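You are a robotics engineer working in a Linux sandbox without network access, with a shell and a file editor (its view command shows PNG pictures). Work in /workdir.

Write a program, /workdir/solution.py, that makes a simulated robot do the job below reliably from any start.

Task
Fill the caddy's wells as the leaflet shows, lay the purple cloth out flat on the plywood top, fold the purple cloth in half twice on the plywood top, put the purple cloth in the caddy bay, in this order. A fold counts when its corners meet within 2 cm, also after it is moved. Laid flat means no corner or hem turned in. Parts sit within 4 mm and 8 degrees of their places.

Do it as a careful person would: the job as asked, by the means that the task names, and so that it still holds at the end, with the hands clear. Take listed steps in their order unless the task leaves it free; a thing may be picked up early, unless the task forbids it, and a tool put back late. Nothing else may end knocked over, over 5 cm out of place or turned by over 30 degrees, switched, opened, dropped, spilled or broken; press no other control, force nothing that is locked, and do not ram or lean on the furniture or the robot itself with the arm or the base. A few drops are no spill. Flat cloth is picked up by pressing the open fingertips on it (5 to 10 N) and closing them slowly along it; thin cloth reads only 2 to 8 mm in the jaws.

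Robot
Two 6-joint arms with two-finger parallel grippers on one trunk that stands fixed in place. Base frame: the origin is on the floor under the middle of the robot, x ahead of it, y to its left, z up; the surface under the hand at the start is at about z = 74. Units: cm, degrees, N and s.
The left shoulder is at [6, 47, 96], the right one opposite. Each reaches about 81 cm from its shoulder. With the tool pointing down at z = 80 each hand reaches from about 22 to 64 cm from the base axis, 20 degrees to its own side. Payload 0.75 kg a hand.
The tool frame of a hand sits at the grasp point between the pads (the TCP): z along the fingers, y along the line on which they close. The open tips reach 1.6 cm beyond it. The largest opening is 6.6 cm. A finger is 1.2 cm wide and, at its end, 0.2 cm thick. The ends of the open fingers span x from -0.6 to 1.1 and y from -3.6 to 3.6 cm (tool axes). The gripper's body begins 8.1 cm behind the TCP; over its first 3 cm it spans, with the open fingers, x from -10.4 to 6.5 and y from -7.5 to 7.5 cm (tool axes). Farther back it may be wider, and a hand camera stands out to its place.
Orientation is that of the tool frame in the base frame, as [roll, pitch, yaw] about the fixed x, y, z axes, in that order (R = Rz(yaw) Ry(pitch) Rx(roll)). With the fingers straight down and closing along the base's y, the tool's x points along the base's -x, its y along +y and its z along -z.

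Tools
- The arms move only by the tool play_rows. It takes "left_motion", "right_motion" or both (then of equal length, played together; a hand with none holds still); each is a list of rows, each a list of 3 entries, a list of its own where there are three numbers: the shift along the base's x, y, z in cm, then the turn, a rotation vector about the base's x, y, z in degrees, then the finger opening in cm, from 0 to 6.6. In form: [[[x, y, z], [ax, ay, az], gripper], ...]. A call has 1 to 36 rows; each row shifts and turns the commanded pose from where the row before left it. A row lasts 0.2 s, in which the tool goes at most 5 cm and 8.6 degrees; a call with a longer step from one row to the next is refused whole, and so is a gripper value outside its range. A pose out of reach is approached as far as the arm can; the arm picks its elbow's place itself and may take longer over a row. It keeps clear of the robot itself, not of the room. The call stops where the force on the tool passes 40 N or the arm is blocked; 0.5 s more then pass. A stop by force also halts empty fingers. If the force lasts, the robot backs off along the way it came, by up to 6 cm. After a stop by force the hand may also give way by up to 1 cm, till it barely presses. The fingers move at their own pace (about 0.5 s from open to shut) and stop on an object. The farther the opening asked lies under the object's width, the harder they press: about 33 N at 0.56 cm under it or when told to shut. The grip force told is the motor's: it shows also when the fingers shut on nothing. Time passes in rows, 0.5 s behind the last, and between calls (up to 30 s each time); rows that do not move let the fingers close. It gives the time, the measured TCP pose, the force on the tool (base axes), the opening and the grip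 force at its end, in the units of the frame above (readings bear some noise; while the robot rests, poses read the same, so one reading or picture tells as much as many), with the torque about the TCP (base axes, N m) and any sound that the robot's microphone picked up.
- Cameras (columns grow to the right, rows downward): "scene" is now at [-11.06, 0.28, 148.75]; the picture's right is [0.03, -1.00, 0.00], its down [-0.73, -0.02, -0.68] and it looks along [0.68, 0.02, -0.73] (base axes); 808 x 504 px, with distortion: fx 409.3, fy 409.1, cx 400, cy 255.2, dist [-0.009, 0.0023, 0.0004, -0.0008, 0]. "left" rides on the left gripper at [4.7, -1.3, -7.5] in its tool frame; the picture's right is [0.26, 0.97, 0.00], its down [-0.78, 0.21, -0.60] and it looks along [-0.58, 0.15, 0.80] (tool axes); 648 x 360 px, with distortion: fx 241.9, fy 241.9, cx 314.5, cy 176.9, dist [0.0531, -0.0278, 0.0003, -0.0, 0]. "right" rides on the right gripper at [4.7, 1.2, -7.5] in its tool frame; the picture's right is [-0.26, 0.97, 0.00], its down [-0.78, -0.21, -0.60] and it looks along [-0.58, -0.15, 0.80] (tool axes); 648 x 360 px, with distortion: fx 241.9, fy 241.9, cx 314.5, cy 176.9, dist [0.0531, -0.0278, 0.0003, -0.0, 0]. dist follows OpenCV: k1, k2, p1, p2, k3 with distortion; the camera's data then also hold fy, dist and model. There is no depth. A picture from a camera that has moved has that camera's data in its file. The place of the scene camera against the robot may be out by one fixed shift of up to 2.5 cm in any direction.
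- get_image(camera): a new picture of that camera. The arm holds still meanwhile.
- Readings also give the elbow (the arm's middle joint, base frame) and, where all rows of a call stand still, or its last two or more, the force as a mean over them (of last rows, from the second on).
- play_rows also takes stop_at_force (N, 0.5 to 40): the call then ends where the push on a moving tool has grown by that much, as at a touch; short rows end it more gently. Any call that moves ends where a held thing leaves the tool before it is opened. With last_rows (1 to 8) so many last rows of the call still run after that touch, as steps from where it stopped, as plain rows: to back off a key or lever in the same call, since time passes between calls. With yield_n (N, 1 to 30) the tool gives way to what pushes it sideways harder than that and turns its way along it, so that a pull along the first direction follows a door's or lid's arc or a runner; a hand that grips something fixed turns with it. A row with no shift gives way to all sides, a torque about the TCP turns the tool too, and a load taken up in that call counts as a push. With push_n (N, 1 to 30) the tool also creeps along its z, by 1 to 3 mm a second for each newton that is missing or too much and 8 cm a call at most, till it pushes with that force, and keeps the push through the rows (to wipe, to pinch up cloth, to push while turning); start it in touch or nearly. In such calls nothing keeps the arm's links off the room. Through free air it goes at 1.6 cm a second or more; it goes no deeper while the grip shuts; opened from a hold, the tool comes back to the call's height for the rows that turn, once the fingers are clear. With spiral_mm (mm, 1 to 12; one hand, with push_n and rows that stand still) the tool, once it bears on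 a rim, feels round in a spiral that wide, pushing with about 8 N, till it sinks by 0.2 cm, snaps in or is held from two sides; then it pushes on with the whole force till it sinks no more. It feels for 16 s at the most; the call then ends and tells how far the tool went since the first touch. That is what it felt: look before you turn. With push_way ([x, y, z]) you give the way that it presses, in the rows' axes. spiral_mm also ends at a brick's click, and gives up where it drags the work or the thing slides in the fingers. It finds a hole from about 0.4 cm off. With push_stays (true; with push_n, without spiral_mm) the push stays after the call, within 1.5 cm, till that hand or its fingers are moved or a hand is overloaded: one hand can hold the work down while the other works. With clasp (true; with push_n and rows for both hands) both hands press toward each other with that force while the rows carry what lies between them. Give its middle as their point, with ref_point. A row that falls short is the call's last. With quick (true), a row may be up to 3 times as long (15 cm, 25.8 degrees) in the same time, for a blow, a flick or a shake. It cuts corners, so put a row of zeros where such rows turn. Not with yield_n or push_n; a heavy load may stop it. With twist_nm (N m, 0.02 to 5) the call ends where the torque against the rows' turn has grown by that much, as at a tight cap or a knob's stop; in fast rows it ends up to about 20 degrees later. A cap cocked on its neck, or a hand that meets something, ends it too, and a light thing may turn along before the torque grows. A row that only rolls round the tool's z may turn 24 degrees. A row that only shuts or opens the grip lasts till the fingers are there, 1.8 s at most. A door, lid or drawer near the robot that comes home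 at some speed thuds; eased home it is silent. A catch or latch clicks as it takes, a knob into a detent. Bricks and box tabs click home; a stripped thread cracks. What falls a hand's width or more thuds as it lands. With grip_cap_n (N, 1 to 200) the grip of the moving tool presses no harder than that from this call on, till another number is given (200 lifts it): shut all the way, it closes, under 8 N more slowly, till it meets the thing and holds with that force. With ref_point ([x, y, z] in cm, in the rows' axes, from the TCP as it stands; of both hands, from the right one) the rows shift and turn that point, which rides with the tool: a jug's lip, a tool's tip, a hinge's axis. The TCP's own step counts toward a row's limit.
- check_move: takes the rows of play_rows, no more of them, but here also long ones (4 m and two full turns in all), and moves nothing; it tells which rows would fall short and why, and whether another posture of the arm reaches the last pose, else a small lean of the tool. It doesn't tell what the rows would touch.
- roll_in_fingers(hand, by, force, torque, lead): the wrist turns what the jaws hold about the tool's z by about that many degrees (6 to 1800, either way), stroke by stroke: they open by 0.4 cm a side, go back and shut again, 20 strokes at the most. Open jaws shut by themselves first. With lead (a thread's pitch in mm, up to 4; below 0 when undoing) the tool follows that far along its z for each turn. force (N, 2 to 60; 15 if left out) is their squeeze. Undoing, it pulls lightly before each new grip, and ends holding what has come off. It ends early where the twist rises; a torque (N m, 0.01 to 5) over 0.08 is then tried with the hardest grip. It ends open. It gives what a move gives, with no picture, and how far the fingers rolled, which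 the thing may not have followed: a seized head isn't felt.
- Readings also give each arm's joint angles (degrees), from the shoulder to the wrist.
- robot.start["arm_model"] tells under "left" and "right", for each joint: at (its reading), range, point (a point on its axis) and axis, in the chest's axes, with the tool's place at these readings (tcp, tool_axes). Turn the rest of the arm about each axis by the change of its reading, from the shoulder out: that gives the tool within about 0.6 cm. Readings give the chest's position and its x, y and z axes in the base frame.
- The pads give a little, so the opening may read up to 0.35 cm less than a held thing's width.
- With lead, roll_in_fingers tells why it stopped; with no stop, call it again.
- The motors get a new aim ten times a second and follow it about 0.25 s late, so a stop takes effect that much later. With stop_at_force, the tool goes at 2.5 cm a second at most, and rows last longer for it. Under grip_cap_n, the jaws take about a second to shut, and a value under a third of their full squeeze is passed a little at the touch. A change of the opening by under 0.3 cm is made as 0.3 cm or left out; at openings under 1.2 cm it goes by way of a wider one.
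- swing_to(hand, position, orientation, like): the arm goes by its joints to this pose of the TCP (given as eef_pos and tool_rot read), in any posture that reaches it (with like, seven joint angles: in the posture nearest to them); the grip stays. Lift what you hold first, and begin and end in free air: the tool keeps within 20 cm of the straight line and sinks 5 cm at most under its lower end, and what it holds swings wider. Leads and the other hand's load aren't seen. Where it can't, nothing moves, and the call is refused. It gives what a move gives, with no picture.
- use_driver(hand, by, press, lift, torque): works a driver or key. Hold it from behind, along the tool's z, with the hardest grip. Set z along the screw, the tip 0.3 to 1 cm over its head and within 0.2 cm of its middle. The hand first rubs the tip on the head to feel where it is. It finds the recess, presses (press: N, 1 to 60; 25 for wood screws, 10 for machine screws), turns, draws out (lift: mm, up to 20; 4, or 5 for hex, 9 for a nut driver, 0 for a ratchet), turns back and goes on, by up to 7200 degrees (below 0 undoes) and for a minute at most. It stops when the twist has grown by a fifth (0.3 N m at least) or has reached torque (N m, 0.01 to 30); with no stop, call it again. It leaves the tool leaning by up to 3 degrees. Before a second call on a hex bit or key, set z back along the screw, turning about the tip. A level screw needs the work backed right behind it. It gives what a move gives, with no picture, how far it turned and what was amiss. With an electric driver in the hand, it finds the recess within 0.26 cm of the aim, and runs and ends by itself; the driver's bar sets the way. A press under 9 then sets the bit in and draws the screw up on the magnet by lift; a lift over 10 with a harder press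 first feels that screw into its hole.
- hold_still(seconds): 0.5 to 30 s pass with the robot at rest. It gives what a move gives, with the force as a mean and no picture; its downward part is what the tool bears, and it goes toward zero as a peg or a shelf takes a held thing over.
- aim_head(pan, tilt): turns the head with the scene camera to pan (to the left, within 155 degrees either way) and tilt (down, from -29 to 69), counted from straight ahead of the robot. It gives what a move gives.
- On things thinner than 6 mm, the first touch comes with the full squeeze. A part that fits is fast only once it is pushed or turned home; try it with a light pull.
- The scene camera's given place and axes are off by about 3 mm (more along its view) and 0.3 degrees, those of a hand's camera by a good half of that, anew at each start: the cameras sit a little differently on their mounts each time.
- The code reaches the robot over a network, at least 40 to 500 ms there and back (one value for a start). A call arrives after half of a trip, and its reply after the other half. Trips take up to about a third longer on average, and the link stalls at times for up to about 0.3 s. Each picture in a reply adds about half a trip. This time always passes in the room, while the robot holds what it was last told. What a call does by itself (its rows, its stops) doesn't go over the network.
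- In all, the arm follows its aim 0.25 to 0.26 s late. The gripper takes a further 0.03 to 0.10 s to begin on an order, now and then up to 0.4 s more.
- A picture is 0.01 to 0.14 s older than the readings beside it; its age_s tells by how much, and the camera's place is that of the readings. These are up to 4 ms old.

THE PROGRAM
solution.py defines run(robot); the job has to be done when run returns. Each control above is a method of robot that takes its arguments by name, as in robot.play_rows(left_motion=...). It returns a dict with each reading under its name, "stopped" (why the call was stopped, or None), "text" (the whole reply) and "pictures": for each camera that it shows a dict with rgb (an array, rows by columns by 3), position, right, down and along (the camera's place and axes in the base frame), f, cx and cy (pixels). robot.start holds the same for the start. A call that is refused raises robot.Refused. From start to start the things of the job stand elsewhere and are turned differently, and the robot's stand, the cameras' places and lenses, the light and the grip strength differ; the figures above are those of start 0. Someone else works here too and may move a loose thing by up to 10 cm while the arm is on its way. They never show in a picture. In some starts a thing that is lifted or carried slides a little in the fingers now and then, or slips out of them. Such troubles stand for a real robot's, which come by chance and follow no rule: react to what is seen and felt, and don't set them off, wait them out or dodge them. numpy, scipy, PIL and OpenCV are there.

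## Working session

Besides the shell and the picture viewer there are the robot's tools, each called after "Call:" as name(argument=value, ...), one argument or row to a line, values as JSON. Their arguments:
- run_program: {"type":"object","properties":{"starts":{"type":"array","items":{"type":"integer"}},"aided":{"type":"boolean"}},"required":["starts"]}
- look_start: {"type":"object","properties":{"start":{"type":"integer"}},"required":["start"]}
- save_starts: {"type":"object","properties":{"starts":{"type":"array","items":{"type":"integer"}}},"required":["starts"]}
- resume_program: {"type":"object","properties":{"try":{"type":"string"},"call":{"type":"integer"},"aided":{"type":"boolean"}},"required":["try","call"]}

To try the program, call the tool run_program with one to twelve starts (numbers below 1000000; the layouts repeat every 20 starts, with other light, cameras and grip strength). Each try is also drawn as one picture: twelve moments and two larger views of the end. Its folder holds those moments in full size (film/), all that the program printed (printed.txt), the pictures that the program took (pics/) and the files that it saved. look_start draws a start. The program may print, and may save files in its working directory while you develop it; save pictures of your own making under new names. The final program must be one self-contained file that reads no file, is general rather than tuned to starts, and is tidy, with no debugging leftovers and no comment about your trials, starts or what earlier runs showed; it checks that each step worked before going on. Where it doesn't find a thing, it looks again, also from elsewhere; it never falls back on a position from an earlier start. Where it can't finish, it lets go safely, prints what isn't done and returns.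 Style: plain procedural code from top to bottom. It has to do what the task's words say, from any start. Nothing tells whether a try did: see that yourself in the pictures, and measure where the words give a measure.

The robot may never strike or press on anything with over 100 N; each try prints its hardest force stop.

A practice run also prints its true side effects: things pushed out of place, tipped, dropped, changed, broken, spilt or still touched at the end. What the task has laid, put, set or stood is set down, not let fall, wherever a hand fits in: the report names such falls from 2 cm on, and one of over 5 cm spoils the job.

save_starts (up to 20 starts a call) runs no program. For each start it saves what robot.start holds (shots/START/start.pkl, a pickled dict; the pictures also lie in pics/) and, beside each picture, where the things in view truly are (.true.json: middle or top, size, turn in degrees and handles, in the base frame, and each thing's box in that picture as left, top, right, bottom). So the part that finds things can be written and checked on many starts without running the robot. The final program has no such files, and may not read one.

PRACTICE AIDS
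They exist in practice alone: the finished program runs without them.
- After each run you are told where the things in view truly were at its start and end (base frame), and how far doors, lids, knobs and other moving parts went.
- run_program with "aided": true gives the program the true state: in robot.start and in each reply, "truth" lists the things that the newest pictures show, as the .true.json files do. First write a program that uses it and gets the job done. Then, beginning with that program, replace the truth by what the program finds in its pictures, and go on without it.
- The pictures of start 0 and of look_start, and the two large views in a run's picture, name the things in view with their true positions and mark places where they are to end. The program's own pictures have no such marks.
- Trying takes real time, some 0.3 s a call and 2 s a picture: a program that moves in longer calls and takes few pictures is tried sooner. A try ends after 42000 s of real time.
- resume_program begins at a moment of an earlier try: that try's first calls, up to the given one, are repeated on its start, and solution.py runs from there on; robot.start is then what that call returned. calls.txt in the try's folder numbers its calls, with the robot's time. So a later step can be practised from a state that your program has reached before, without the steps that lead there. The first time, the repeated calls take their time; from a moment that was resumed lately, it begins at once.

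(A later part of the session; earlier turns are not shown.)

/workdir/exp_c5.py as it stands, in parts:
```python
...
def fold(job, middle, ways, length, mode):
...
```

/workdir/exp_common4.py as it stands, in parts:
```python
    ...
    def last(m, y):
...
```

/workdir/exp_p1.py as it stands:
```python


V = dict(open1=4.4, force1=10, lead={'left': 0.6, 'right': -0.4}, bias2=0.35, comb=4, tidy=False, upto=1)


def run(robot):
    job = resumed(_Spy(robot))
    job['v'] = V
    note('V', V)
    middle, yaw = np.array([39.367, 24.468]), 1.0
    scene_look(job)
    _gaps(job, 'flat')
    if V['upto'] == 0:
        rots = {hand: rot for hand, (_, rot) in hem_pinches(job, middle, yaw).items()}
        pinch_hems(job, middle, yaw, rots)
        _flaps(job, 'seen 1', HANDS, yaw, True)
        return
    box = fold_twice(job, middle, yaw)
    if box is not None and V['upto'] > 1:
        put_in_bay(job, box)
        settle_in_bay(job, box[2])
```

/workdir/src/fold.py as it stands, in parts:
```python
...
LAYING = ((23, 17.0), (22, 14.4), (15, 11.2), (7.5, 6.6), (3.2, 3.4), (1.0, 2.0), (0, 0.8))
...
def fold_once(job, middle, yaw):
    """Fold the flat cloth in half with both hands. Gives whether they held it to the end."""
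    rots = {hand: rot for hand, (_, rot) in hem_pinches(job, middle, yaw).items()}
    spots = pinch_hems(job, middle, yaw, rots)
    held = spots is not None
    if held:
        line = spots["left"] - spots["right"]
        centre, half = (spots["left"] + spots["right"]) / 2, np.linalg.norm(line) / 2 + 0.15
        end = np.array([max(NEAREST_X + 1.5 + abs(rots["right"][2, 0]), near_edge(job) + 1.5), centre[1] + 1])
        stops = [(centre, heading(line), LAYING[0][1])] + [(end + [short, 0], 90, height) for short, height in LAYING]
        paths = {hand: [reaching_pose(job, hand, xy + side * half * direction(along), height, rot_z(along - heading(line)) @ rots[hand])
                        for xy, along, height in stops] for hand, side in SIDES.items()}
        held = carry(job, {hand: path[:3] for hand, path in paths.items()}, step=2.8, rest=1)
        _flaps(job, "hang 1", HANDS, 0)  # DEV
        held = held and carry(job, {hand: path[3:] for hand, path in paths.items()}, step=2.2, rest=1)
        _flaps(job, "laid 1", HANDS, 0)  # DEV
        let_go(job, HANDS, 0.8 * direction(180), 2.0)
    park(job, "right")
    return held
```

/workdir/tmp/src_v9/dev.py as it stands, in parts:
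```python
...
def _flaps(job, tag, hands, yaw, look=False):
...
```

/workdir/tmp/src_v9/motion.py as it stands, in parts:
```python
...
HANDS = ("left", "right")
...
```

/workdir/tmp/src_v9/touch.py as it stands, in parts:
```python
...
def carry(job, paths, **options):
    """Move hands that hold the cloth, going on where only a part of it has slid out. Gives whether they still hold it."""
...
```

View /workdir/tmp/b.png

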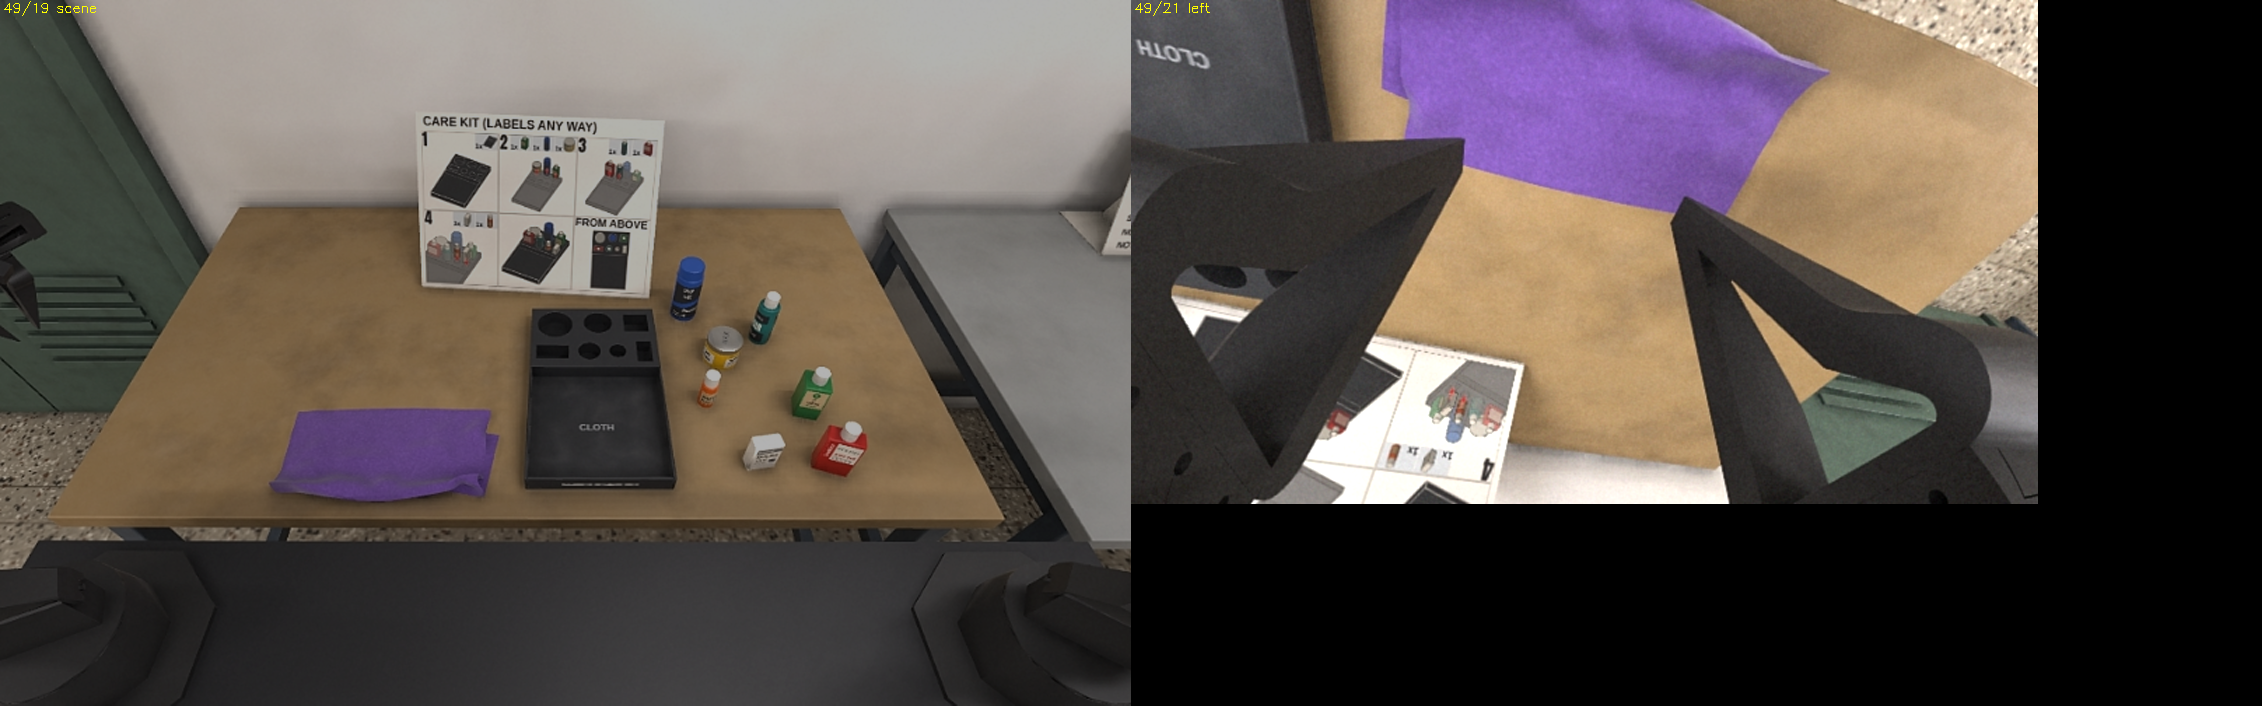

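```bash
cd /workdir && sed -i 's/^LAYING = .*/LAYING = ((23.5, 16.6), (22.5, 14.3), (13, 11.6), (8, 7.6), (3.2, 3.5), (1.2, 1.9), (0, 0.9))/' src/fold.py
sed -i "s/^V = .*/V = dict(open1=4.1, force1=10, lead={'left': 0.25, 'right': 0.35}, bias2=0.35, comb=4, tidy=False, upto=1)/" exp_p1.py
python3 - <<'E'
p='/workdir/src/fold.py';s=open(p).read()
s=s.replace('''        held = held and carry(job, {hand: path[3:] for hand, path in paths.items()}, step=2.2, rest=1)
''','''        if job["v"].get("peek"): carry(job, {hand: path[3:4] for hand, path in paths.items()}, step=2.2); _flaps(job, "drag 1", HANDS, 0, True); paths = {h: p[1:] for h, p in paths.items()}  # DEV
        held = held and carry(job, {hand: path[3:] for hand, path in paths.items()}, step=2.2, rest=1)
''')
open(p,'w').write(s)
E
sed -i "s/upto=1)/upto=1, peek=1)/" exp_p1.py
./mk.sh tmp/res49.py exp_p1.py
```

```text
2933 solution.py
```

Call:
resume_program(
  try="031_start49",
  call=78,
  aided=true,
)

```text
start 49: the program crashed; ended at 265 s after 59 calls; force stops 0; side effects: none; picture: runs/034_start49/film.png
truly, at the start (base frame, cm): wax tin middle [53.9, -26.1, 76.4], turned -19.0 degrees; pocket lube can middle [64.7, -21.3, 79.6], turned 82.0 degrees; tyre sealant bottle middle [43.3, -37.4, 78.6], turned -103.0 degrees; chrome polish bottle middle [33.3, -38.2, 78.9], turned 72.0 degrees; visor spray bottle middle [58.5, -33.6, 79.0], turned -166.0 degrees; touch-up paint bottle middle [44.7, -22.2, 77.4], turned 95.0 degrees; spare bulb case middle [33.8, -28.1, 76.9], turned -171.0 degrees; purple cloth middle [46.6, 23.2, 75.9], its own corners [[42.4, 23.7, 74.1], [46.7, 16.7, 74.1], [42.5, 20.7, 74.8], [56.2, 34.4, 75.0]], 21% lying open; plywood top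 top [61.0, 5.0, 74.0], turned -90.0 degrees; caddy bay top [39.6, -5.0, 74.4], turned -90.0 degrees; care kit caddy middle [46.0, -5.0, 75.5], turned -90.0 degrees
truly, at the end (base frame, cm): wax tin middle [53.9, -26.1, 76.4], turned -19.0 degrees; pocket lube can middle [64.7, -21.3, 79.6], turned 82.0 degrees; tyre sealant bottle middle [43.3, -37.4, 78.6], turned -103.0 degrees; chrome polish bottle middle [33.3, -38.2, 78.9], turned 72.0 degrees; visor spray bottle middle [58.5, -33.6, 79.0], turned -166.0 degrees; touch-up paint bottle middle [44.7, -22.2, 77.4], turned 95.0 degrees; spare bulb case middle [33.8, -28.1, 76.9], turned -171.0 degrees; purple cloth middle [35.9, 48.7, 74.6], its own corners [[43.1, 41.2, 74.2], [42.2, 41.5, 74.5], [42.3, 41.7, 74.1], [42.7, 41.9, 74.2]], 25% lying open; plywood top top [61.0, 5.0, 74.0], turned -90.0 degrees; caddy bay top [39.6, -5.0, 74.4], turned -90.0 degrees
Traceback (most recent call last):
  File "solution.py", line 2930, in run
    box = fold_twice(job, middle, yaw)
  File "solution.py", line 2721, in fold_twice
    if box: box = _tidy(job, box)  # DEV
                  ^^^^^
NameError: name '_tidy' is not defined. Did you mean: '_time'?
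```

```bash
cd /workdir; cut -c1-220 runs/034_start49/log.txt | grep -v "lifted\|carried\|GAPS flat"
```

```text
[0 171 1] V {'open1': 4.1, 'force1': 10, 'lead': {'left': 0.25, 'right': 0.35}, 'bias2': 0.35, 'comb': 4, 'tidy': False, 'upto': 1, 'peek': 1}
[3 177 24] hem right -15.18 14.58 [-15.12, -14.98] width 29.76
[5 182 39] hem left -14.79 14.98 [15.03, 14.97] width 29.77
[5 182 39] SPOT right [39.65, 11.33] to corners [31.57, 31.3, 15.02, 14.25]
[5 182 39] SPOT left [39.48, 38.27] to corners [14.59, 14.77, 32.22, 31.85]
[7 186 56] touch [[-0.01, 0.18, 0.6], [0.33, 0.11, 0.58]]
[8 187 70] touch [[-0.05, -0.06, 0.48], [0.12, -0.0, 0.64]]
[9 191 120] gathered [([39.76, 38.13, 74.38], 0.22, [-7.7, 1.3, 14.1]), ([40.17, 12.23, 74.54], 0.22, [-11.6, -15.5, 14.6])]
[9 191 120] FLAPS gathered 1 left tip [39.8, 38.1, 74.4] hold 0.22 A[13.1, 1.7, 0.0] B[-12.9, 1.1, 0.0] top 75.5
[9 191 120] FLAPS gathered 1 right tip [40.2, 12.2, 74.5] hold 0.22 C[-13.0, -2.5, 0.4] D[12.5, -2.2, 0.3] top 75.5
[11 194 161] FLAPS tent 1 left tip [39.6, 38.3, 77.2] hold 0.22 A[12.5, 1.3, 0.0] B[-12.6, 0.6, 0.0] top 78.5
[11 194 161] FLAPS tent 1 right tip [39.9, 11.6, 77.4] hold 0.21 C[-12.1, -2.0, 0.4] D[12.6, -1.7, 0.3] top 78.5
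[12 197 203] FLAPS hang 1 left tip [51.8, 39.1, 88.8] hold 0.22 A[-1.8, 0.8, 1.1] B[-2.2, 0.5, 1.3] top 90.3
[12 197 203] FLAPS hang 1 right tip [51.6, 12.8, 89.2] hold 0.21 C[-1.2, -2.2, 1.8] D[1.9, -1.8, 2.4] top 90.3
[16 199 235] FLAPS drag 1 left tip [42.2, 39.3, 85.4] hold 0.22 A[5.4, 1.0, 0.0] B[4.0, 0.6, 0.0] top 87.2
[16 199 235] FLAPS drag 1 right tip [42.0, 13.0, 86.1] hold 0.21 C[4.4, -2.5, 0.0] D[4.9, -2.4, 0.2] top 87.2
[17 202 278] FLAPS laid 1 left tip [29.2, 39.2, 75.0] hold 0.22 A[13.4, 1.4, 0.1] B[12.3, 1.0, 0.0] top 76.6
[17 202 278] FLAPS laid 1 right tip [29.0, 13.0, 75.6] hold 0.21 C[12.8, -2.3, 0.0] D[13.0, -2.0, 1.1] top 76.6
[22 215 344] GAPS fold1 [1.1, 0.9, 29.7, 29.6, 29.9, 29.4] [[42.6, 40.5, 74.2], [41.5, 40.2, 74.1], [41.8, 10.6, 74.1], [42.1, 10.8, 74.9]] top 75.6
[24 218 355] STRIP
[24 218 355] measures [14.62, 30.15]
[28 230 448] shoved [-0.55, 0.51, 0.0] [-0.38, -0.12] [0.66, -1.67, -0.12]
[31 235 475] box (array([35.23630954, 56.43530969]), np.float64(-0.7453633996889326), array([15.10459475, 30.14323121])) 0.5
[31 235 475] overhang 1.83 -0.75 seen 1.82
[31 235 475] GAPS shoved [1.1, 0.8, 29.7, 29.7, 30.0, 29.4] [[42.7, 71.2, 74.1], [41.6, 70.9, 74.0], [41.5, 41.2, 74.1], [41.8, 41.5, 74.8]] top 75.5
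[31 235 475] easiest 4.36 (4.0, 65, 10)
[34 241 498] arrive [[-0.15, -0.07, 0.18]]
[37 243 509] FLAPS open left tip [36.4, 68.7, 74.9] hold 6.0 A[6.3, 2.6, 0.0] B[5.2, 2.3, -0.1] C[5.5, -27.4, 0.0] D[5.8, -27.1, 0.7] top 75.5
[40 245 534] FLAPS shut left tip [36.4, 69.8, 74.5] hold 0.26 A[6.3, 1.6, 0.4] B[5.2, 1.3, 0.1] C[5.5, -28.4, 0.0] D[5.8, -28.1, 0.7] top 75.6
[43 247 559] DRIFT 0 [-0.0, 0.01]
[43 247 559] FLAPS arc 0 left tip [36.3, 67.3, 77.6] hold 0.26 A[4.9, 3.1, 2.0] B[4.1, 2.7, 2.2] C[5.6, -25.9, 0.0] D[5.9, -25.6, 0.7] top 78.6
[45 249 586] DRIFT 1 [-0.01, -0.0]
[45 249 586] FLAPS arc 1 left tip [36.3, 63.2, 81.3] hold 0.26 A[5.4, 2.8, 7.1] B[3.4, 3.5, 6.8] C[5.5, -21.8, 0.0] D[5.8, -21.5, 0.7] top 82.5
[47 251 618] DRIFT 2 [0.0, -0.0]
[47 251 618] FLAPS arc 2 left tip [36.2, 56.4, 85.0] hold 0.24 A[6.5, -0.3, 11.9] B[5.4, -0.0, 11.9] C[5.5, -15.0, 0.0] D[5.8, -14.7, 0.7] top 86.2
[50 254 655] DRIFT 3 [-0.22, 0.0]
[50 254 655] FLAPS arc 3 left tip [36.1, 49.8, 82.4] hold 0.24 A[5.9, -2.6, 8.0] B[4.9, -2.1, 8.3] C[5.6, -8.3, 0.0] D[5.9, -8.0, 0.7] top 83.5
[52 256 686] DRIFT 4 [nan, nan]
[52 256 686] FLAPS arc 4 left tip [36.0, 44.6, 78.0] hold 0.26 A[6.0, -2.3, 3.0] B[5.0, -1.7, 3.5] C[5.6, -3.2, 0.0] D[5.9, -2.9, 0.8] top 79.0
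[53 258 704] arrive [[0.01, 0.06, 0.12]]
[55 258 709] FLAPS laid 2 left tip [36.1, 42.7, 75.6] hold 0.26 A[6.3, -1.8, 1.3] B[5.3, -1.4, 1.7] C[5.5, -1.3, 0.0] D[5.8, -1.1, 0.7] top 76.8
[59 265 756] box (array([35.27228147, 48.75655903]), np.float64(-1.7826811754347807), array([15.29619465, 15.39776091])) 1.0
[59 265 756] GAPS fold2 [1.0, 0.5, 0.8, 0.5, 0.9, 0.7] [[42.3, 40.8, 74.2], [41.4, 41.1, 74.5], [41.5, 41.3, 74.1], [41.9, 41.5, 74.2]] top 76.8
```

```bash
cd /workdir
grep "\] SEE\|\] place\|\] lack\|\] plan\|\] slid\|\] tuck\|\] comb\|\] lay " runs/031_start42/log.txt | cut -c1-170 | tail -75
```

```text
[183 441 2072] SEE 0.97 41.22 0 open 0.99 top 75.0 [[51.2, 16.3, 74.1], [49.4, 45.5, 74.7], [20.6, 44.7, 74.5], [21.9, 15.5, 74.8]] sides [29.3, 29.3, 28.8, 29.2]
[183 441 2072] lack 0.0 0.0 (array([35.81736752, 30.90618453]), np.float64(2.0))
[183 441 2072] place [0.71, 0.51] 2.0 46.01 32.76
[183 441 2073] plan 1.78 [[(33+43j), (33+45j), (1-0j)], [(36+21j), (35+18j), (1-0j)], [(31+18j), (31+18j), (1-0j)]]
[186 449 2102] slid [0.76, -0.75, 0.44]
[189 453 2117] SEE 0.97 40.74 0 open 1.0 top 75.0 [[50.8, 17.4, 74.1], [49.2, 46.5, 74.3], [20.7, 46.4, 74.5], [21.8, 17.1, 74.8]] sides [29.0, 29.1, 28.5, 29.3]
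[189 453 2117] lack 0.0 0.0 (array([35.68462969, 32.3354752 ]), np.float64(1.0))
[189 453 2117] place [0.57, 1.94] 1.0 226.52 32.76
[189 453 2118] plan 1.04 [[(33+20j), (32+18j), (1-0j)], [(26+18j), (26+18j), (1-0j)], [(23+31j), (23+31j), (1-0j)]]
[192 462 2141] slid [0.75, 0.13, 0.45]
[195 468 2157] SEE 0.96 40.88 0 open 1.0 top 75.0 [[50.6, 15.9, 74.1], [49.3, 45.2, 74.7], [20.6, 45.0, 74.5], [21.2, 15.7, 74.7]] sides [29.4, 29.3, 28.7, 29.3]
[195 468 2157] lack 0.0 0.0 (array([35.42500323, 30.78108444]), np.float64(1.0))
[195 468 2157] place [0.31, 0.38] 1.0 42.08 32.76
[195 468 2158] plan 1.67 [[(48+44j), (49+45j), (1+0j)], [(29+20j), (27+18j), (1-0j)], [(23+42j), (23+42j), (1-0j)]]
[198 476 2185] slid [0.03, -0.54, 0.38]
[201 481 2203] SEE 0.99 41.33 0 open 1.0 top 74.9 [[51.6, 17.0, 74.1], [50.5, 46.2, 74.9], [21.3, 45.9, 74.5], [22.3, 16.6, 74.8]] sides [29.3, 29.2, 29.2, 29.3]
[201 481 2203] lack 0.0 0.0 (array([36.50227442, 31.83360953]), np.float64(1.0))
[201 481 2203] place [1.39, 1.44] 1.0 224.85 32.76
[201 481 2204] plan 1.19 [[(28+19j), (27+18j), (1-0j)], [(23+18j), (23+18j), (1-0j)], [(48+32j), (48+32j), (1-0j)]]
[204 490 2255] slid [0.36, 0.08, 0.45]
[207 496 2284] SEE 0.97 41.18 0 open 1.0 top 74.9 [[50.8, 15.9, 74.1], [49.7, 45.0, 74.9], [20.7, 44.9, 74.5], [21.5, 15.6, 74.8]] sides [29.3, 29.1, 29.0, 29.3]
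[207 496 2284] lack 0.0 0.0 (array([35.69460577, 30.71359528]), np.float64(1.0))
[207 496 2284] place [0.58, 0.32] 1.0 42.56 32.76
[207 496 2285] plan 1.89 [[(48+43j), (49+45j), (1+0j)], [(29+20j), (27+18j), (1-0j)], [(23+42j), (23+42j), (1-0j)]]
[210 504 2338] slid [0.04, -0.36, 0.38]
[213 508 2368] SEE 1.0 41.45 0 open 1.0 top 74.9 [[52.1, 17.4, 74.1], [50.7, 46.5, 74.9], [21.5, 46.0, 74.5], [22.7, 16.7, 74.7]] sides [29.4, 29.1, 29.2, 29.3]
[213 508 2368] lack 0.0 0.0 (array([36.92338573, 32.04116233]), np.float64(2.0))
[213 508 2368] place [1.81, 1.64] 2.0 225.17 32.76
[213 508 2369] plan 1.02 [[(29+19j), (27+18j), (1-0j)], [(35+18j), (35+18j), (1-0j)], [(23+39j), (23+39j), (1-0j)]]
[216 518 2418] slid [0.76, 0.11, 0.45]
[219 524 2445] SEE 0.97 41.4 0 open 1.0 top 74.9 [[50.9, 15.9, 74.1], [49.8, 45.1, 74.9], [20.8, 45.0, 74.5], [21.6, 15.6, 74.8]] sides [29.3, 29.2, 29.0, 29.4]
[219 524 2445] lack 0.0 0.0 (array([35.73332765, 30.78410639]), np.float64(1.0))
[219 524 2445] place [0.62, 0.39] 1.0 44.8 32.76
[219 524 2446] plan 1.81 [[(36+43j), (37+45j), (1-0j)], [(47+45j), (47+45j), (1-0j)], [(31+20j), (30+18j), (1-0j)]]
[222 532 2495] slid [0.07, -0.44, 0.42]
[225 536 2517] SEE 0.98 41.37 0 open 1.0 top 74.9 [[50.7, 16.8, 74.1], [50.7, 46.0, 74.9], [21.6, 46.8, 74.5], [21.6, 17.5, 74.8]] sides [29.1, 29.2, 29.1, 29.3]
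[225 536 2517] lack 0.0 0.0 (array([36.09893724, 32.20957616]), np.float64(-1.0))
[225 536 2517] place [0.99, 1.81] -1.0 98.95 32.76
[225 536 2518] plan 1.02 [[(28+20j), (27+18j), (1+0j)], [(44+18j), (44+18j), (1+0j)], [(23+20j), (23+20j), (1+0j)]]
[228 545 2562] slid [0.32, 0.12, 0.46]
[231 551 2587] SEE 0.96 40.97 0 open 1.0 top 74.9 [[50.5, 15.7, 74.1], [49.5, 44.9, 74.9], [20.5, 44.9, 74.5], [21.1, 15.6, 74.8]] sides [29.4, 29.2, 29.0, 29.3]
[231 551 2587] lack 0.0 0.0 (array([35.435745  , 30.67095659]), np.float64(1.0))
[231 551 2587] place [0.33, 0.27] 1.0 42.03 32.76
[231 551 2588] plan 1.88 [[(39+43j), (39+46j), (1+0j)], [(36+21j), (34+18j), (1-0j)], [(48+42j), (48+42j), (1-0j)]]
[234 559 2628] slid [0.87, -0.65, 0.4]
[237 563 2650] SEE 0.98 41.4 0 open 1.0 top 74.9 [[51.1, 18.3, 74.1], [50.1, 47.5, 74.9], [20.9, 47.2, 74.5], [21.9, 17.9, 74.8]] sides [29.2, 29.2, 29.2, 29.3]
[237 563 2650] lack 0.0 0.0 (array([35.97776587, 33.18187406]), np.float64(1.0))
[237 563 2650] place [0.87, 2.78] 1.0 225.38 32.76
[237 563 2651] plan 1.01 [[(33+21j), (32+18j), (1-0j)], [(48+39j), (48+39j), (1-0j)], [(23+43j), (23+43j), (1-0j)]]
[240 572 2685] slid [0.4, 0.12, 0.43]
[243 578 2709] SEE 0.96 41.12 0 open 1.0 top 74.9 [[50.7, 16.1, 74.1], [49.5, 45.2, 74.9], [20.5, 44.9, 74.5], [21.4, 15.6, 74.7]] sides [29.3, 29.1, 29.0, 29.3]
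[243 578 2709] lack 0.0 0.0 (array([35.48248593, 30.88373829]), np.float64(1.0))
[243 578 2709] place [0.37, 0.49] 1.0 45.53 32.76
[243 578 2709] plan 1.66 [[(44+44j), (45+45j), (1-0j)], [(29+20j), (27+18j), (1-0j)], [(23+25j), (23+25j), (1-0j)]]
[246 586 2753] slid [0.25, -0.42, 0.39]
[249 590 2776] SEE 1.0 41.53 0 open 1.0 top 74.9 [[51.6, 17.2, 74.1], [50.9, 46.4, 74.9], [21.7, 46.5, 74.5], [22.3, 17.1, 74.8]] sides [29.3, 29.2, 29.2, 29.4]
[249 590 2776] lack 0.0 0.0 (array([36.76241304, 32.20890816]), np.float64(0.0))
[249 590 2776] place [1.65, 1.81] 0.0 224.5 32.76
[249 590 2776] plan 1.03 [[(28+20j), (27+18j), (1+0j)], [(23+43j), (23+43j), (1+0j)], [(30+18j), (30+18j), (1+0j)]]
[252 599 2818] slid [0.35, 0.22, 0.44]
[255 605 2846] SEE 0.97 41.54 0 open 1.0 top 74.9 [[51.1, 16.2, 74.1], [49.8, 45.3, 74.9], [20.7, 44.9, 74.5], [21.7, 15.6, 74.8]] sides [29.4, 29.1, 29.1, 29.3]
[255 605 2846] lack 0.0 0.0 (array([35.8815406 , 30.89171022]), np.float64(1.0))
[255 605 2846] place [0.77, 0.49] 1.0 44.21 32.76
[255 605 2846] plan 1.89 [[(37+43j), (37+46j), (1+0j)], [(23+46j), (23+46j), (1+0j)], [(33+21j), (32+18j), (1-0j)]]
[258 612 2883] slid [0.54, -0.73, 0.42]
[261 616 2906] SEE 0.98 41.4 0 open 1.0 top 74.9 [[51.2, 17.8, 74.1], [50.3, 46.9, 74.9], [21.2, 46.8, 74.5], [22.0, 17.5, 74.8]] sides [29.2, 29.1, 29.1, 29.3]
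[261 616 2906] lack 0.0 0.0 (array([36.18729985, 32.68806988]), np.float64(1.0))
[261 616 2906] place [1.08, 2.29] 1.0 224.94 32.76
[261 616 2907] plan 1.04 [[(33+20j), (33+18j), (1-0j)], [(23+43j), (23+43j), (1-0j)], [(23+43j), (23+43j), (1-0j)]]
[264 626 2947] slid [0.52, 0.06, 0.45]
[267 631 2969] SEE 0.97 41.36 0 open 1.0 top 74.9 [[51.1, 16.1, 74.1], [49.8, 45.3, 74.9], [20.8, 44.9, 74.5], [21.7, 15.6, 74.7]] sides [29.4, 29.2, 29.0, 29.3]
[267 631 2969] lack 0.0 0.0 (array([35.88015756, 30.88600379]), np.float64(1.0))
[267 631 2969] place [0.77, 0.49] 1.0 44.22 32.76
[267 631 2970] plan 1.75 [[(34+18j), (34+16j), (1+0j)], [(31+41j), (31+43j), (1-0j)], [(23+39j), (23+39j), (1-0j)]]
[270 641 3012] slid [0.63, 0.1, 0.41]
```

```bash
cd /workdir && cat kv.py | head -40; python3 kv.py 10 190 031_start43 031_start54; cp tmp/a.png tmp/b.png
```

```text
# kv.py cols size RUNDIR[:a-b]... : every look of lay_flat with the move that followed and true corners
from t36 import *
import re,ast
def looks(d):
    job,R=mkjob2(d);L=open('runs/'+d+'/log.txt').read().split('\n');out=[]
    sh=None
    for k,l in enumerate(L):
        m=re.match(r'\[(\d+) (\d+) \d+\] (SEE|FOLD1|FOLD2|BAY)',l)
        if not m: continue
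        i=int(m[1]);r=R[i];plan=None;tip=None
        for l2 in L[k+1:]:
            if ' SEE ' in l2: break
            if ' plan ' in l2: plan=eval(l2[l2.index('[['):])
            if ' gathered ' in l2 and tip is None: tip=eval(l2[l2.index('[('):])[0][0]
        out.append((i,r,plan,tip))
    return job,R,out
def mkjob2(d):
    R=recs('runs/'+d,False)
    r=[r for r in R if r['name']=='get_image' and 'scene' in r['reply']['pictures']][0]
    for p in R[0]['reply']['pictures'].values(): getrgb(p)
    rob=types.SimpleNamespace(start=R[0]['reply'],aim_head=lambda **k:R[0]['reply'],get_image=lambda camera:(getrgb(r['reply']['pictures']['scene']),r['reply'])[1])
    job=new_job(rob);assert find_caddy(job);job['seated']=set(PARTS)
    T={t['name']:t for x in R[:6] for t in x['reply'].get('truth',[])}
    job['shift']=job['caddy']['pos']-at_height(T['care kit caddy']['centre'],74) if 'care kit caddy' in T else job['caddy']['pos']-at_height(np.add(T['caddy bay']['top'][:2],[6.4,0]),74) if 'caddy bay' in T else np.zeros(3)
    return job,R
def ktile(job,r,plan,tip,label,size,half=23):
    cam=moved(camera_of(getrgb(r['reply']['pictures']['scene'])),job['scene_error']);o=outline_of(cam,74.2)
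    c=(o.max(0)+o.min(0))/2;cell=2*half/size
    im=top_view(cam,cam['rgb'],(c[0]-half,c[0]+half-cell/2),(c[1]-half,c[1]+half-cell/2),74.3,cell)[0][::-1,::-1].copy()
    m=purple_mask(cam)>0;g=np.percentile(cam['rgb'][m].mean(1),90)
    im=np.clip(im*(150/g),0,255).astype(np.uint8)
    px=lambda p:(int(round(size-1-(p[1]-c[1]+half)/cell)),int(round(size-1-(p[0]-c[0]+half)/cell)));pc=lambda z:px((z.real,z.imag))
    t=cloth_of(r)
    if t:
        for j,p in enumerate(np.array(t['own_corners'])+job['shift']): cv2.putText(im,'ABCD'[j],tuple(np.add(px(p),(-3,4)).tolist()),0,.35,(0,200,0) if p[2]<74.35 else (255,0,0),1)
    if plan:
        cl=cloth_model(job,o,False);cv2.polylines(im,[np.array([px(p) for p in box_corners(*cl['square'],(30,30))])],True,(0,160,160),1)
        e=plan[0];cv2.circle(im,pc(e[0]),3,(255,0,0),1);cv2.line(im,pc(e[0]),pc(e[1]),(255,0,0),1)
    if tip: cv2.circle(im,px(tip),4,(255,255,0),1)
    cv2.putText(im,'%s %.2f'%(label,t['lies_open'] if t else 0),(3,12),0,.42,(0,0,0),1)
```

View /workdir/tmp/b.png

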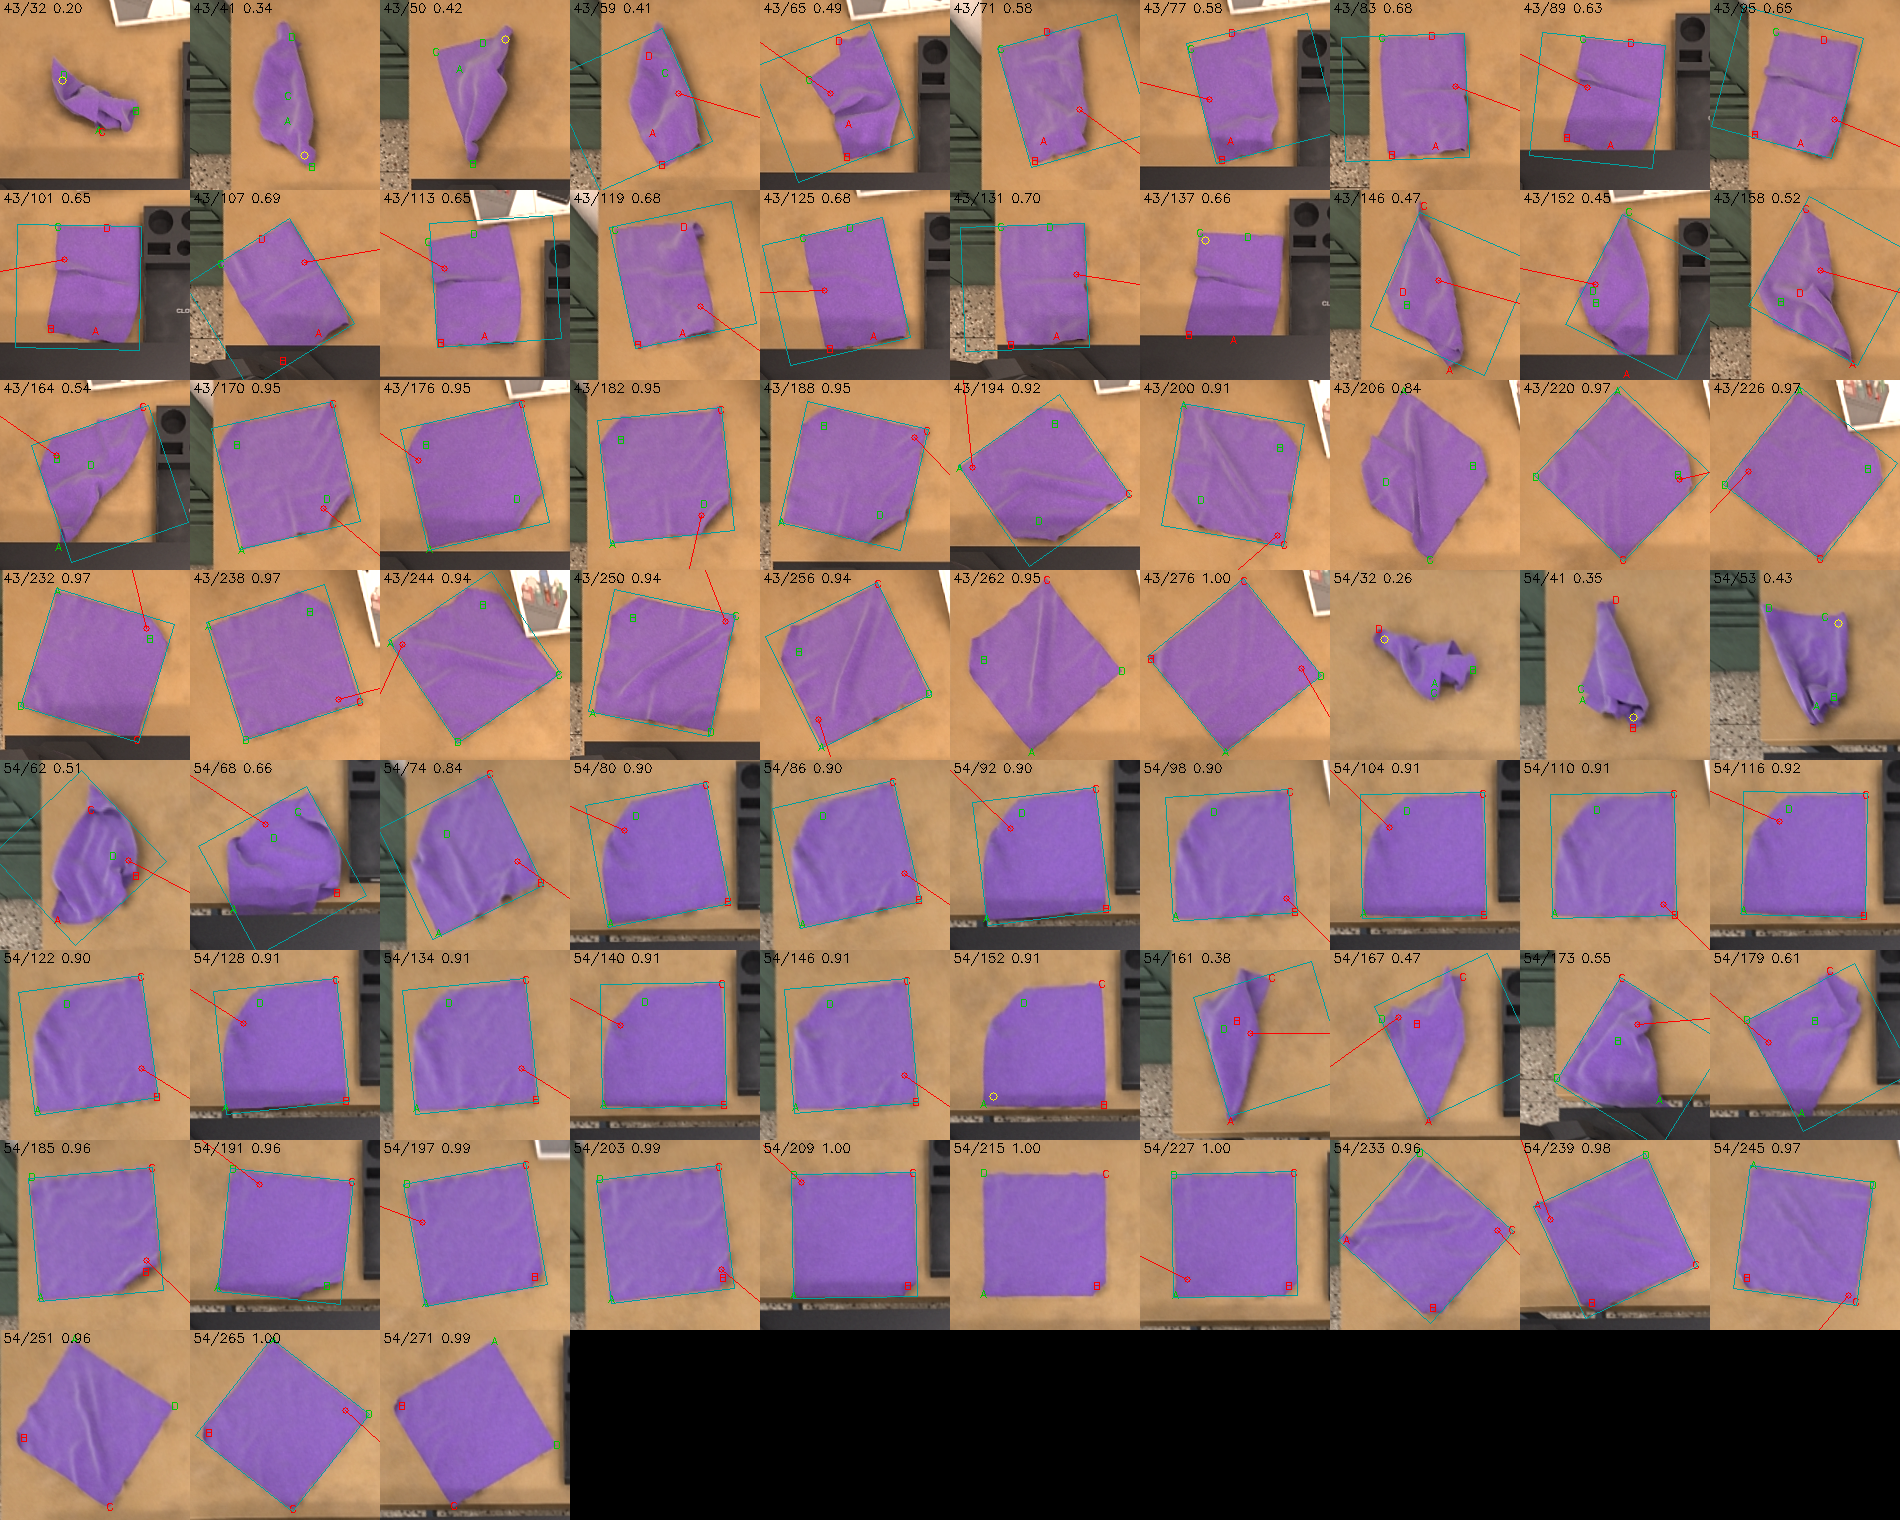

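```bash
cd /workdir && grep -h "comb\|LAYOUT" runs/031_start54/log.txt | cut -c1-200; echo; for d in runs/031_start*; do grep -H -A3 "\] comb" $d/log.txt | grep "FLAPS comb [02]" | head -0; done; python3 - <<'E'
import re,glob,ast,numpy as np
for d in sorted(glob.glob('/workdir/runs/031_start*')):
    L=open(d+'/log.txt').read().split('\n');v=re.search(r"'comb': (\d)",L[0])[1];flat=False
    for i,l in enumerate(L):
        if '] FLAT' in l: flat=True
        if '] SEE' in l: flat=False;last=l
        if '] comb' in l and not flat:
            nxt=[x for x in L[i:] if '] SEE' in x or '] FLAT' in x][0]
            print(d[-7:],v,l[:70]);print('    ',last[:190]);print('    ',nxt[:190])
E
```

```text
[0 0 0] LAYOUT 14 {'skip': True, 'comb': 0, 'bias2': 0.35, 'tidy': True}
[215 526 2548] comb [34.75, 16.92] 45.0 0.17
[218 529 2558] FLAPS comb 0 left tip [38.0, 20.6, 81.5] hold 0.0 A[16.3, 20.1, 0.0] B[-1.7, -0.5, 1.6] C[16.0, -21.2, 0.3] D[37.0, -0.6, 0.0] top 75.7
[222 534 2596] FLAPS comb 1 left tip [37.3, 18.3, 74.3] hold 6.49 A[12.6, 20.8, 0.0] B[-4.9, -0.5, 1.6] C[14.1, -20.3, 0.3] D[34.1, 0.8, 0.0] top 75.7
[225 536 2609] FLAPS comb 2 left tip [35.6, 18.3, 81.0] hold 6.56 A[13.7, 19.6, 0.0] B[-4.2, -1.4, 1.6] C[14.3, -21.5, 0.3] D[34.6, -0.6, 0.0] top 75.7
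[271 639 3156] comb [49.52, 47.11] -104.0 0.27
[274 642 3166] FLAPS comb 0 left tip [48.0, 42.0, 81.0] hold 0.0 A[15.7, 21.2, 0.0] B[-2.4, 0.4, 1.7] C[15.6, -20.1, 0.3] D[36.2, 0.3, 0.0] top 75.8
[278 647 3218] FLAPS comb 1 left tip [49.1, 44.8, 74.2] hold 6.53 A[15.2, 20.9, 0.0] B[-4.4, 0.3, 1.9] C[14.5, -20.3, 0.4] D[35.8, -0.1, 0.0] top 76.0
[281 649 3242] FLAPS comb 2 left tip [48.8, 45.5, 81.6] hold 6.6 A[15.6, 21.2, 0.0] B[-3.0, 0.8, 1.8] C[14.9, -19.8, 0.4] D[36.0, 0.3, 0.0] top 75.9

start47 0 [151 328 1678] comb [53.8, 20.83] 132.0 2.12
     [151 328 1677] SEE 0.97 41.41 1 open 1.0 top 74.9 [[55.2, 50.2, 74.2], [25.6, 51.3, 74.5], [24.6, 22.0, 74.1], [52.9, 21.1, 74.1]] sides [29.2, 29.6, 29.3, 28.3]
     [163 343 1744] SEE 0.98 41.42 2 open 1.0 top 74.8 [[55.2, 50.2, 74.2], [25.6, 51.3, 74.5], [24.6, 22.0, 74.1], [53.7, 21.0, 74.1]] sides [29.2, 29.6, 29.3, 29.1]
start54 0 [215 526 2548] comb [34.75, 16.92] 45.0 0.17
     [215 526 2548] SEE 0.97 41.0 1 open 1.0 top 75.7 [[35.3, 46.3, 74.1], [37.1, 19.0, 75.7], [64.3, 16.9, 74.4], [64.6, 46.3, 74.1]] sides [29.3, 27.4, 27.3, 29.4]
     [227 541 2624] SEE 0.98 40.83 2 open 1.0 top 75.7 [[31.4, 41.9, 74.1], [33.6, 14.4, 75.7], [60.9, 13.2, 74.4], [60.5, 42.4, 74.1]] sides [29.1, 27.6, 27.4, 29.2]
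start54 0 [271 639 3156] comb [49.52, 47.11] -104.0 0.27
     [271 639 3156] SEE 0.98 41.25 0 open 0.99 top 75.8 [[64.7, 21.7, 74.1], [48.9, 44.3, 75.8], [24.7, 31.7, 74.4], [39.5, 6.8, 74.1]] sides [29.3, 27.6, 27.3, 29.0]
     [281 649 3242] FLAT None
```

```bash
cd /workdir && grep -h "measures\|gathered\|GAPS fold2" runs/031_start47/log.txt runs/031_start51/log.txt runs/031_start59/log.txt| cut -c1-140 | tail -42; python3 kv.py 10 190 031_start47:220-400 031_start51:190-400; cp tmp/a.png tmp/b.png
```

```text
[234 476 2454] measures [7.62, 5.35]
[242 489 2548] gathered [([45.62, 51.07, 74.76], 0.57, [-1.3, -0.8, 9.3])]
[251 514 2817] gathered [([50.15, 57.94, 74.87], 0.78, [-6.4, -3.1, 9.8])]
[260 535 3007] gathered [([43.57, 57.67, 74.9], 1.29, [-1.2, -0.7, 9.9])]
[269 561 3306] gathered [([53.77, 60.4, 74.94], 0.82, [-5.4, 0.7, 8.9])]
[278 585 3609] gathered [([42.66, 53.96, 74.87], 0.86, [0.8, -1.3, 12.3])]
[287 606 3798] gathered [([51.37, 56.73, 74.81], 0.52, [-8.4, -1.9, 10.3])]
[296 630 4076] gathered [([43.55, 53.21, 74.74], 0.82, [-3.8, -2.4, 10.6])]
[305 655 4358] gathered [([51.25, 55.86, 74.78], 0.67, [-2.6, -0.5, 10.5])]
[36 70 296] gathered [([46.59, 45.26, 74.43], 0.27, [-5.2, -0.3, 8.9])]
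[45 90 458] gathered [([58.11, 49.76, 74.36], 0.7, [5.5, 0.3, 2.4])]
[147 335 1570] gathered [([40.75, 37.81, 74.28], 0.83, [-6.1, 0.7, 19.3]), ([41.49, 12.75, 74.67], 0.67, [-2.8, -1.6, 16.0])]
[147 335 1570] FLAPS gathered 1 left tip [40.7, 37.8, 74.3] hold 0.83 A[-12.3, 1.6, 0.0] B[12.1, 1.2, 0.0] top 76.6
[147 335 1570] FLAPS gathered 1 right tip [41.5, 12.8, 74.7] hold 0.67 C[11.6, -3.3, 0.0] D[-11.9, -2.9, 0.0] top 76.6
[160 363 1715] measures [14.73, 30.11]
[191 418 1963] GAPS fold2 [1.1, 0.9, 1.9, 0.8, 1.2, 1.0] [[42.6, 41.4, 74.7], [41.8, 40.6, 74.9], [42.2, 40.4, 74.2], [41.3, 40.2, 74.1]] to
[203 430 2021] measures [15.16, 10.9]
[211 447 2098] gathered [([45.69, 49.26, 74.56], 0.83, [1.8, 0.5, 10.3])]
[220 468 2280] gathered [([52.13, 54.72, 74.73], 0.67, [-5.3, -0.4, 9.0])]
[229 494 2601] gathered [([44.15, 53.01, 74.49], 0.78, [0.5, -1.3, 11.5])]
[238 519 2831] gathered [([52.89, 53.41, 74.63], 0.72, [1.0, 1.6, 9.6])]
[247 543 3105] gathered [([45.23, 52.78, 74.41], 0.78, [-3.9, -1.0, 10.1])]
[256 565 3296] gathered [([51.54, 52.9, 74.5], 0.45, [-3.6, -0.3, 9.4])]
[265 586 3530] gathered [([45.56, 52.31, 74.16], 0.34, [-1.3, 0.9, 11.7])]
[274 607 3705] gathered [([52.0, 54.55, 74.62], 0.83, [-5.0, -0.3, 10.8])]
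[36 63 219] gathered [([54.94, 38.81, 74.22], 0.31, [-2.1, 0.3, 9.4])]
[45 89 445] gathered [([36.5, 48.6, 74.29], 0.39, [1.0, -1.9, 11.1])]
[90 200 1055] gathered [([53.88, 63.07, 74.07], 0.27, [-4.1, -1.7, 11.1])]
[141 325 1575] gathered [([40.77, 38.62, 74.3], 0.94, [-3.3, 1.0, 18.4]), ([41.21, 13.55, 74.74], 0.23, [-7.8, -10.4, 17.3])]
[141 325 1575] FLAPS gathered 1 left tip [40.8, 38.6, 74.3] hold 0.94 A[12.0, 1.6, 0.0] B[-12.6, 0.9, 0.2] top 76.7
[141 325 1575] FLAPS gathered 1 right tip [41.2, 13.5, 74.7] hold 0.23 C[-12.3, -3.6, 0.0] D[11.2, -3.0, 0.1] top 76.7
[155 353 1717] measures [14.52, 31.43]
[163 367 1764] gathered [([40.95, 38.67, 74.34], 0.23, [-3.1, 1.0, 12.7])]
[240 553 2735] gathered [([41.88, 36.95, 74.27], 0.9, [-5.2, 0.2, 16.4]), ([39.16, 12.66, 74.76], 0.27, [-6.3, -8.4, 17.8])]
[240 553 2735] FLAPS gathered 1 left tip [41.9, 37.0, 74.3] hold 0.9 A[11.7, 1.8, 0.6] B[-12.0, 1.6, 0.9] top 76.7
[240 553 2735] FLAPS gathered 1 right tip [39.2, 12.7, 74.8] hold 0.27 C[-11.3, -3.5, 0.0] D[11.0, -3.3, 0.0] top 76.7
[256 583 3001] gathered [([41.06, 37.82, 74.28], 0.31, [-4.8, 1.5, 21.7]), ([39.68, 12.43, 74.76], 0.31, [-4.6, -6.2, 11.6])]
[256 583 3001] FLAPS gathered 1 left tip [41.1, 37.8, 74.3] hold 0.31 A[11.3, 2.2, 0.6] B[-11.0, 1.0, 0.9] top 76.5
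[256 583 3001] FLAPS gathered 1 right tip [39.7, 12.4, 74.8] hold 0.31 C[-11.7, -3.1, 0.0] D[11.8, -1.9, 0.0] top 76.5
[269 609 3173] measures [13.67, 30.01]
[299 664 3549] GAPS fold2 [3.3, 0.6, 0.7, 3.9, 1.3, 3.7] [[42.0, 41.3, 74.8], [38.9, 41.4, 75.9], [42.2, 42.4, 74.1], [42.2, 41.8, 74.3]] to
[311 676 3630] measures [7.16, 4.83]Traceback (most recent call last):
  File "/workdir/kv.py", line 48, in <module>
    grid(out,cols)
    ~~~~^^^^^^^^^^
  File "/workdir/dev0.py", line 7, in grid
    H=max(i.shape[0] for i in ims);W=max(i.shape[1] for i in ims)
ValueError: max() iterable argument is empty
```

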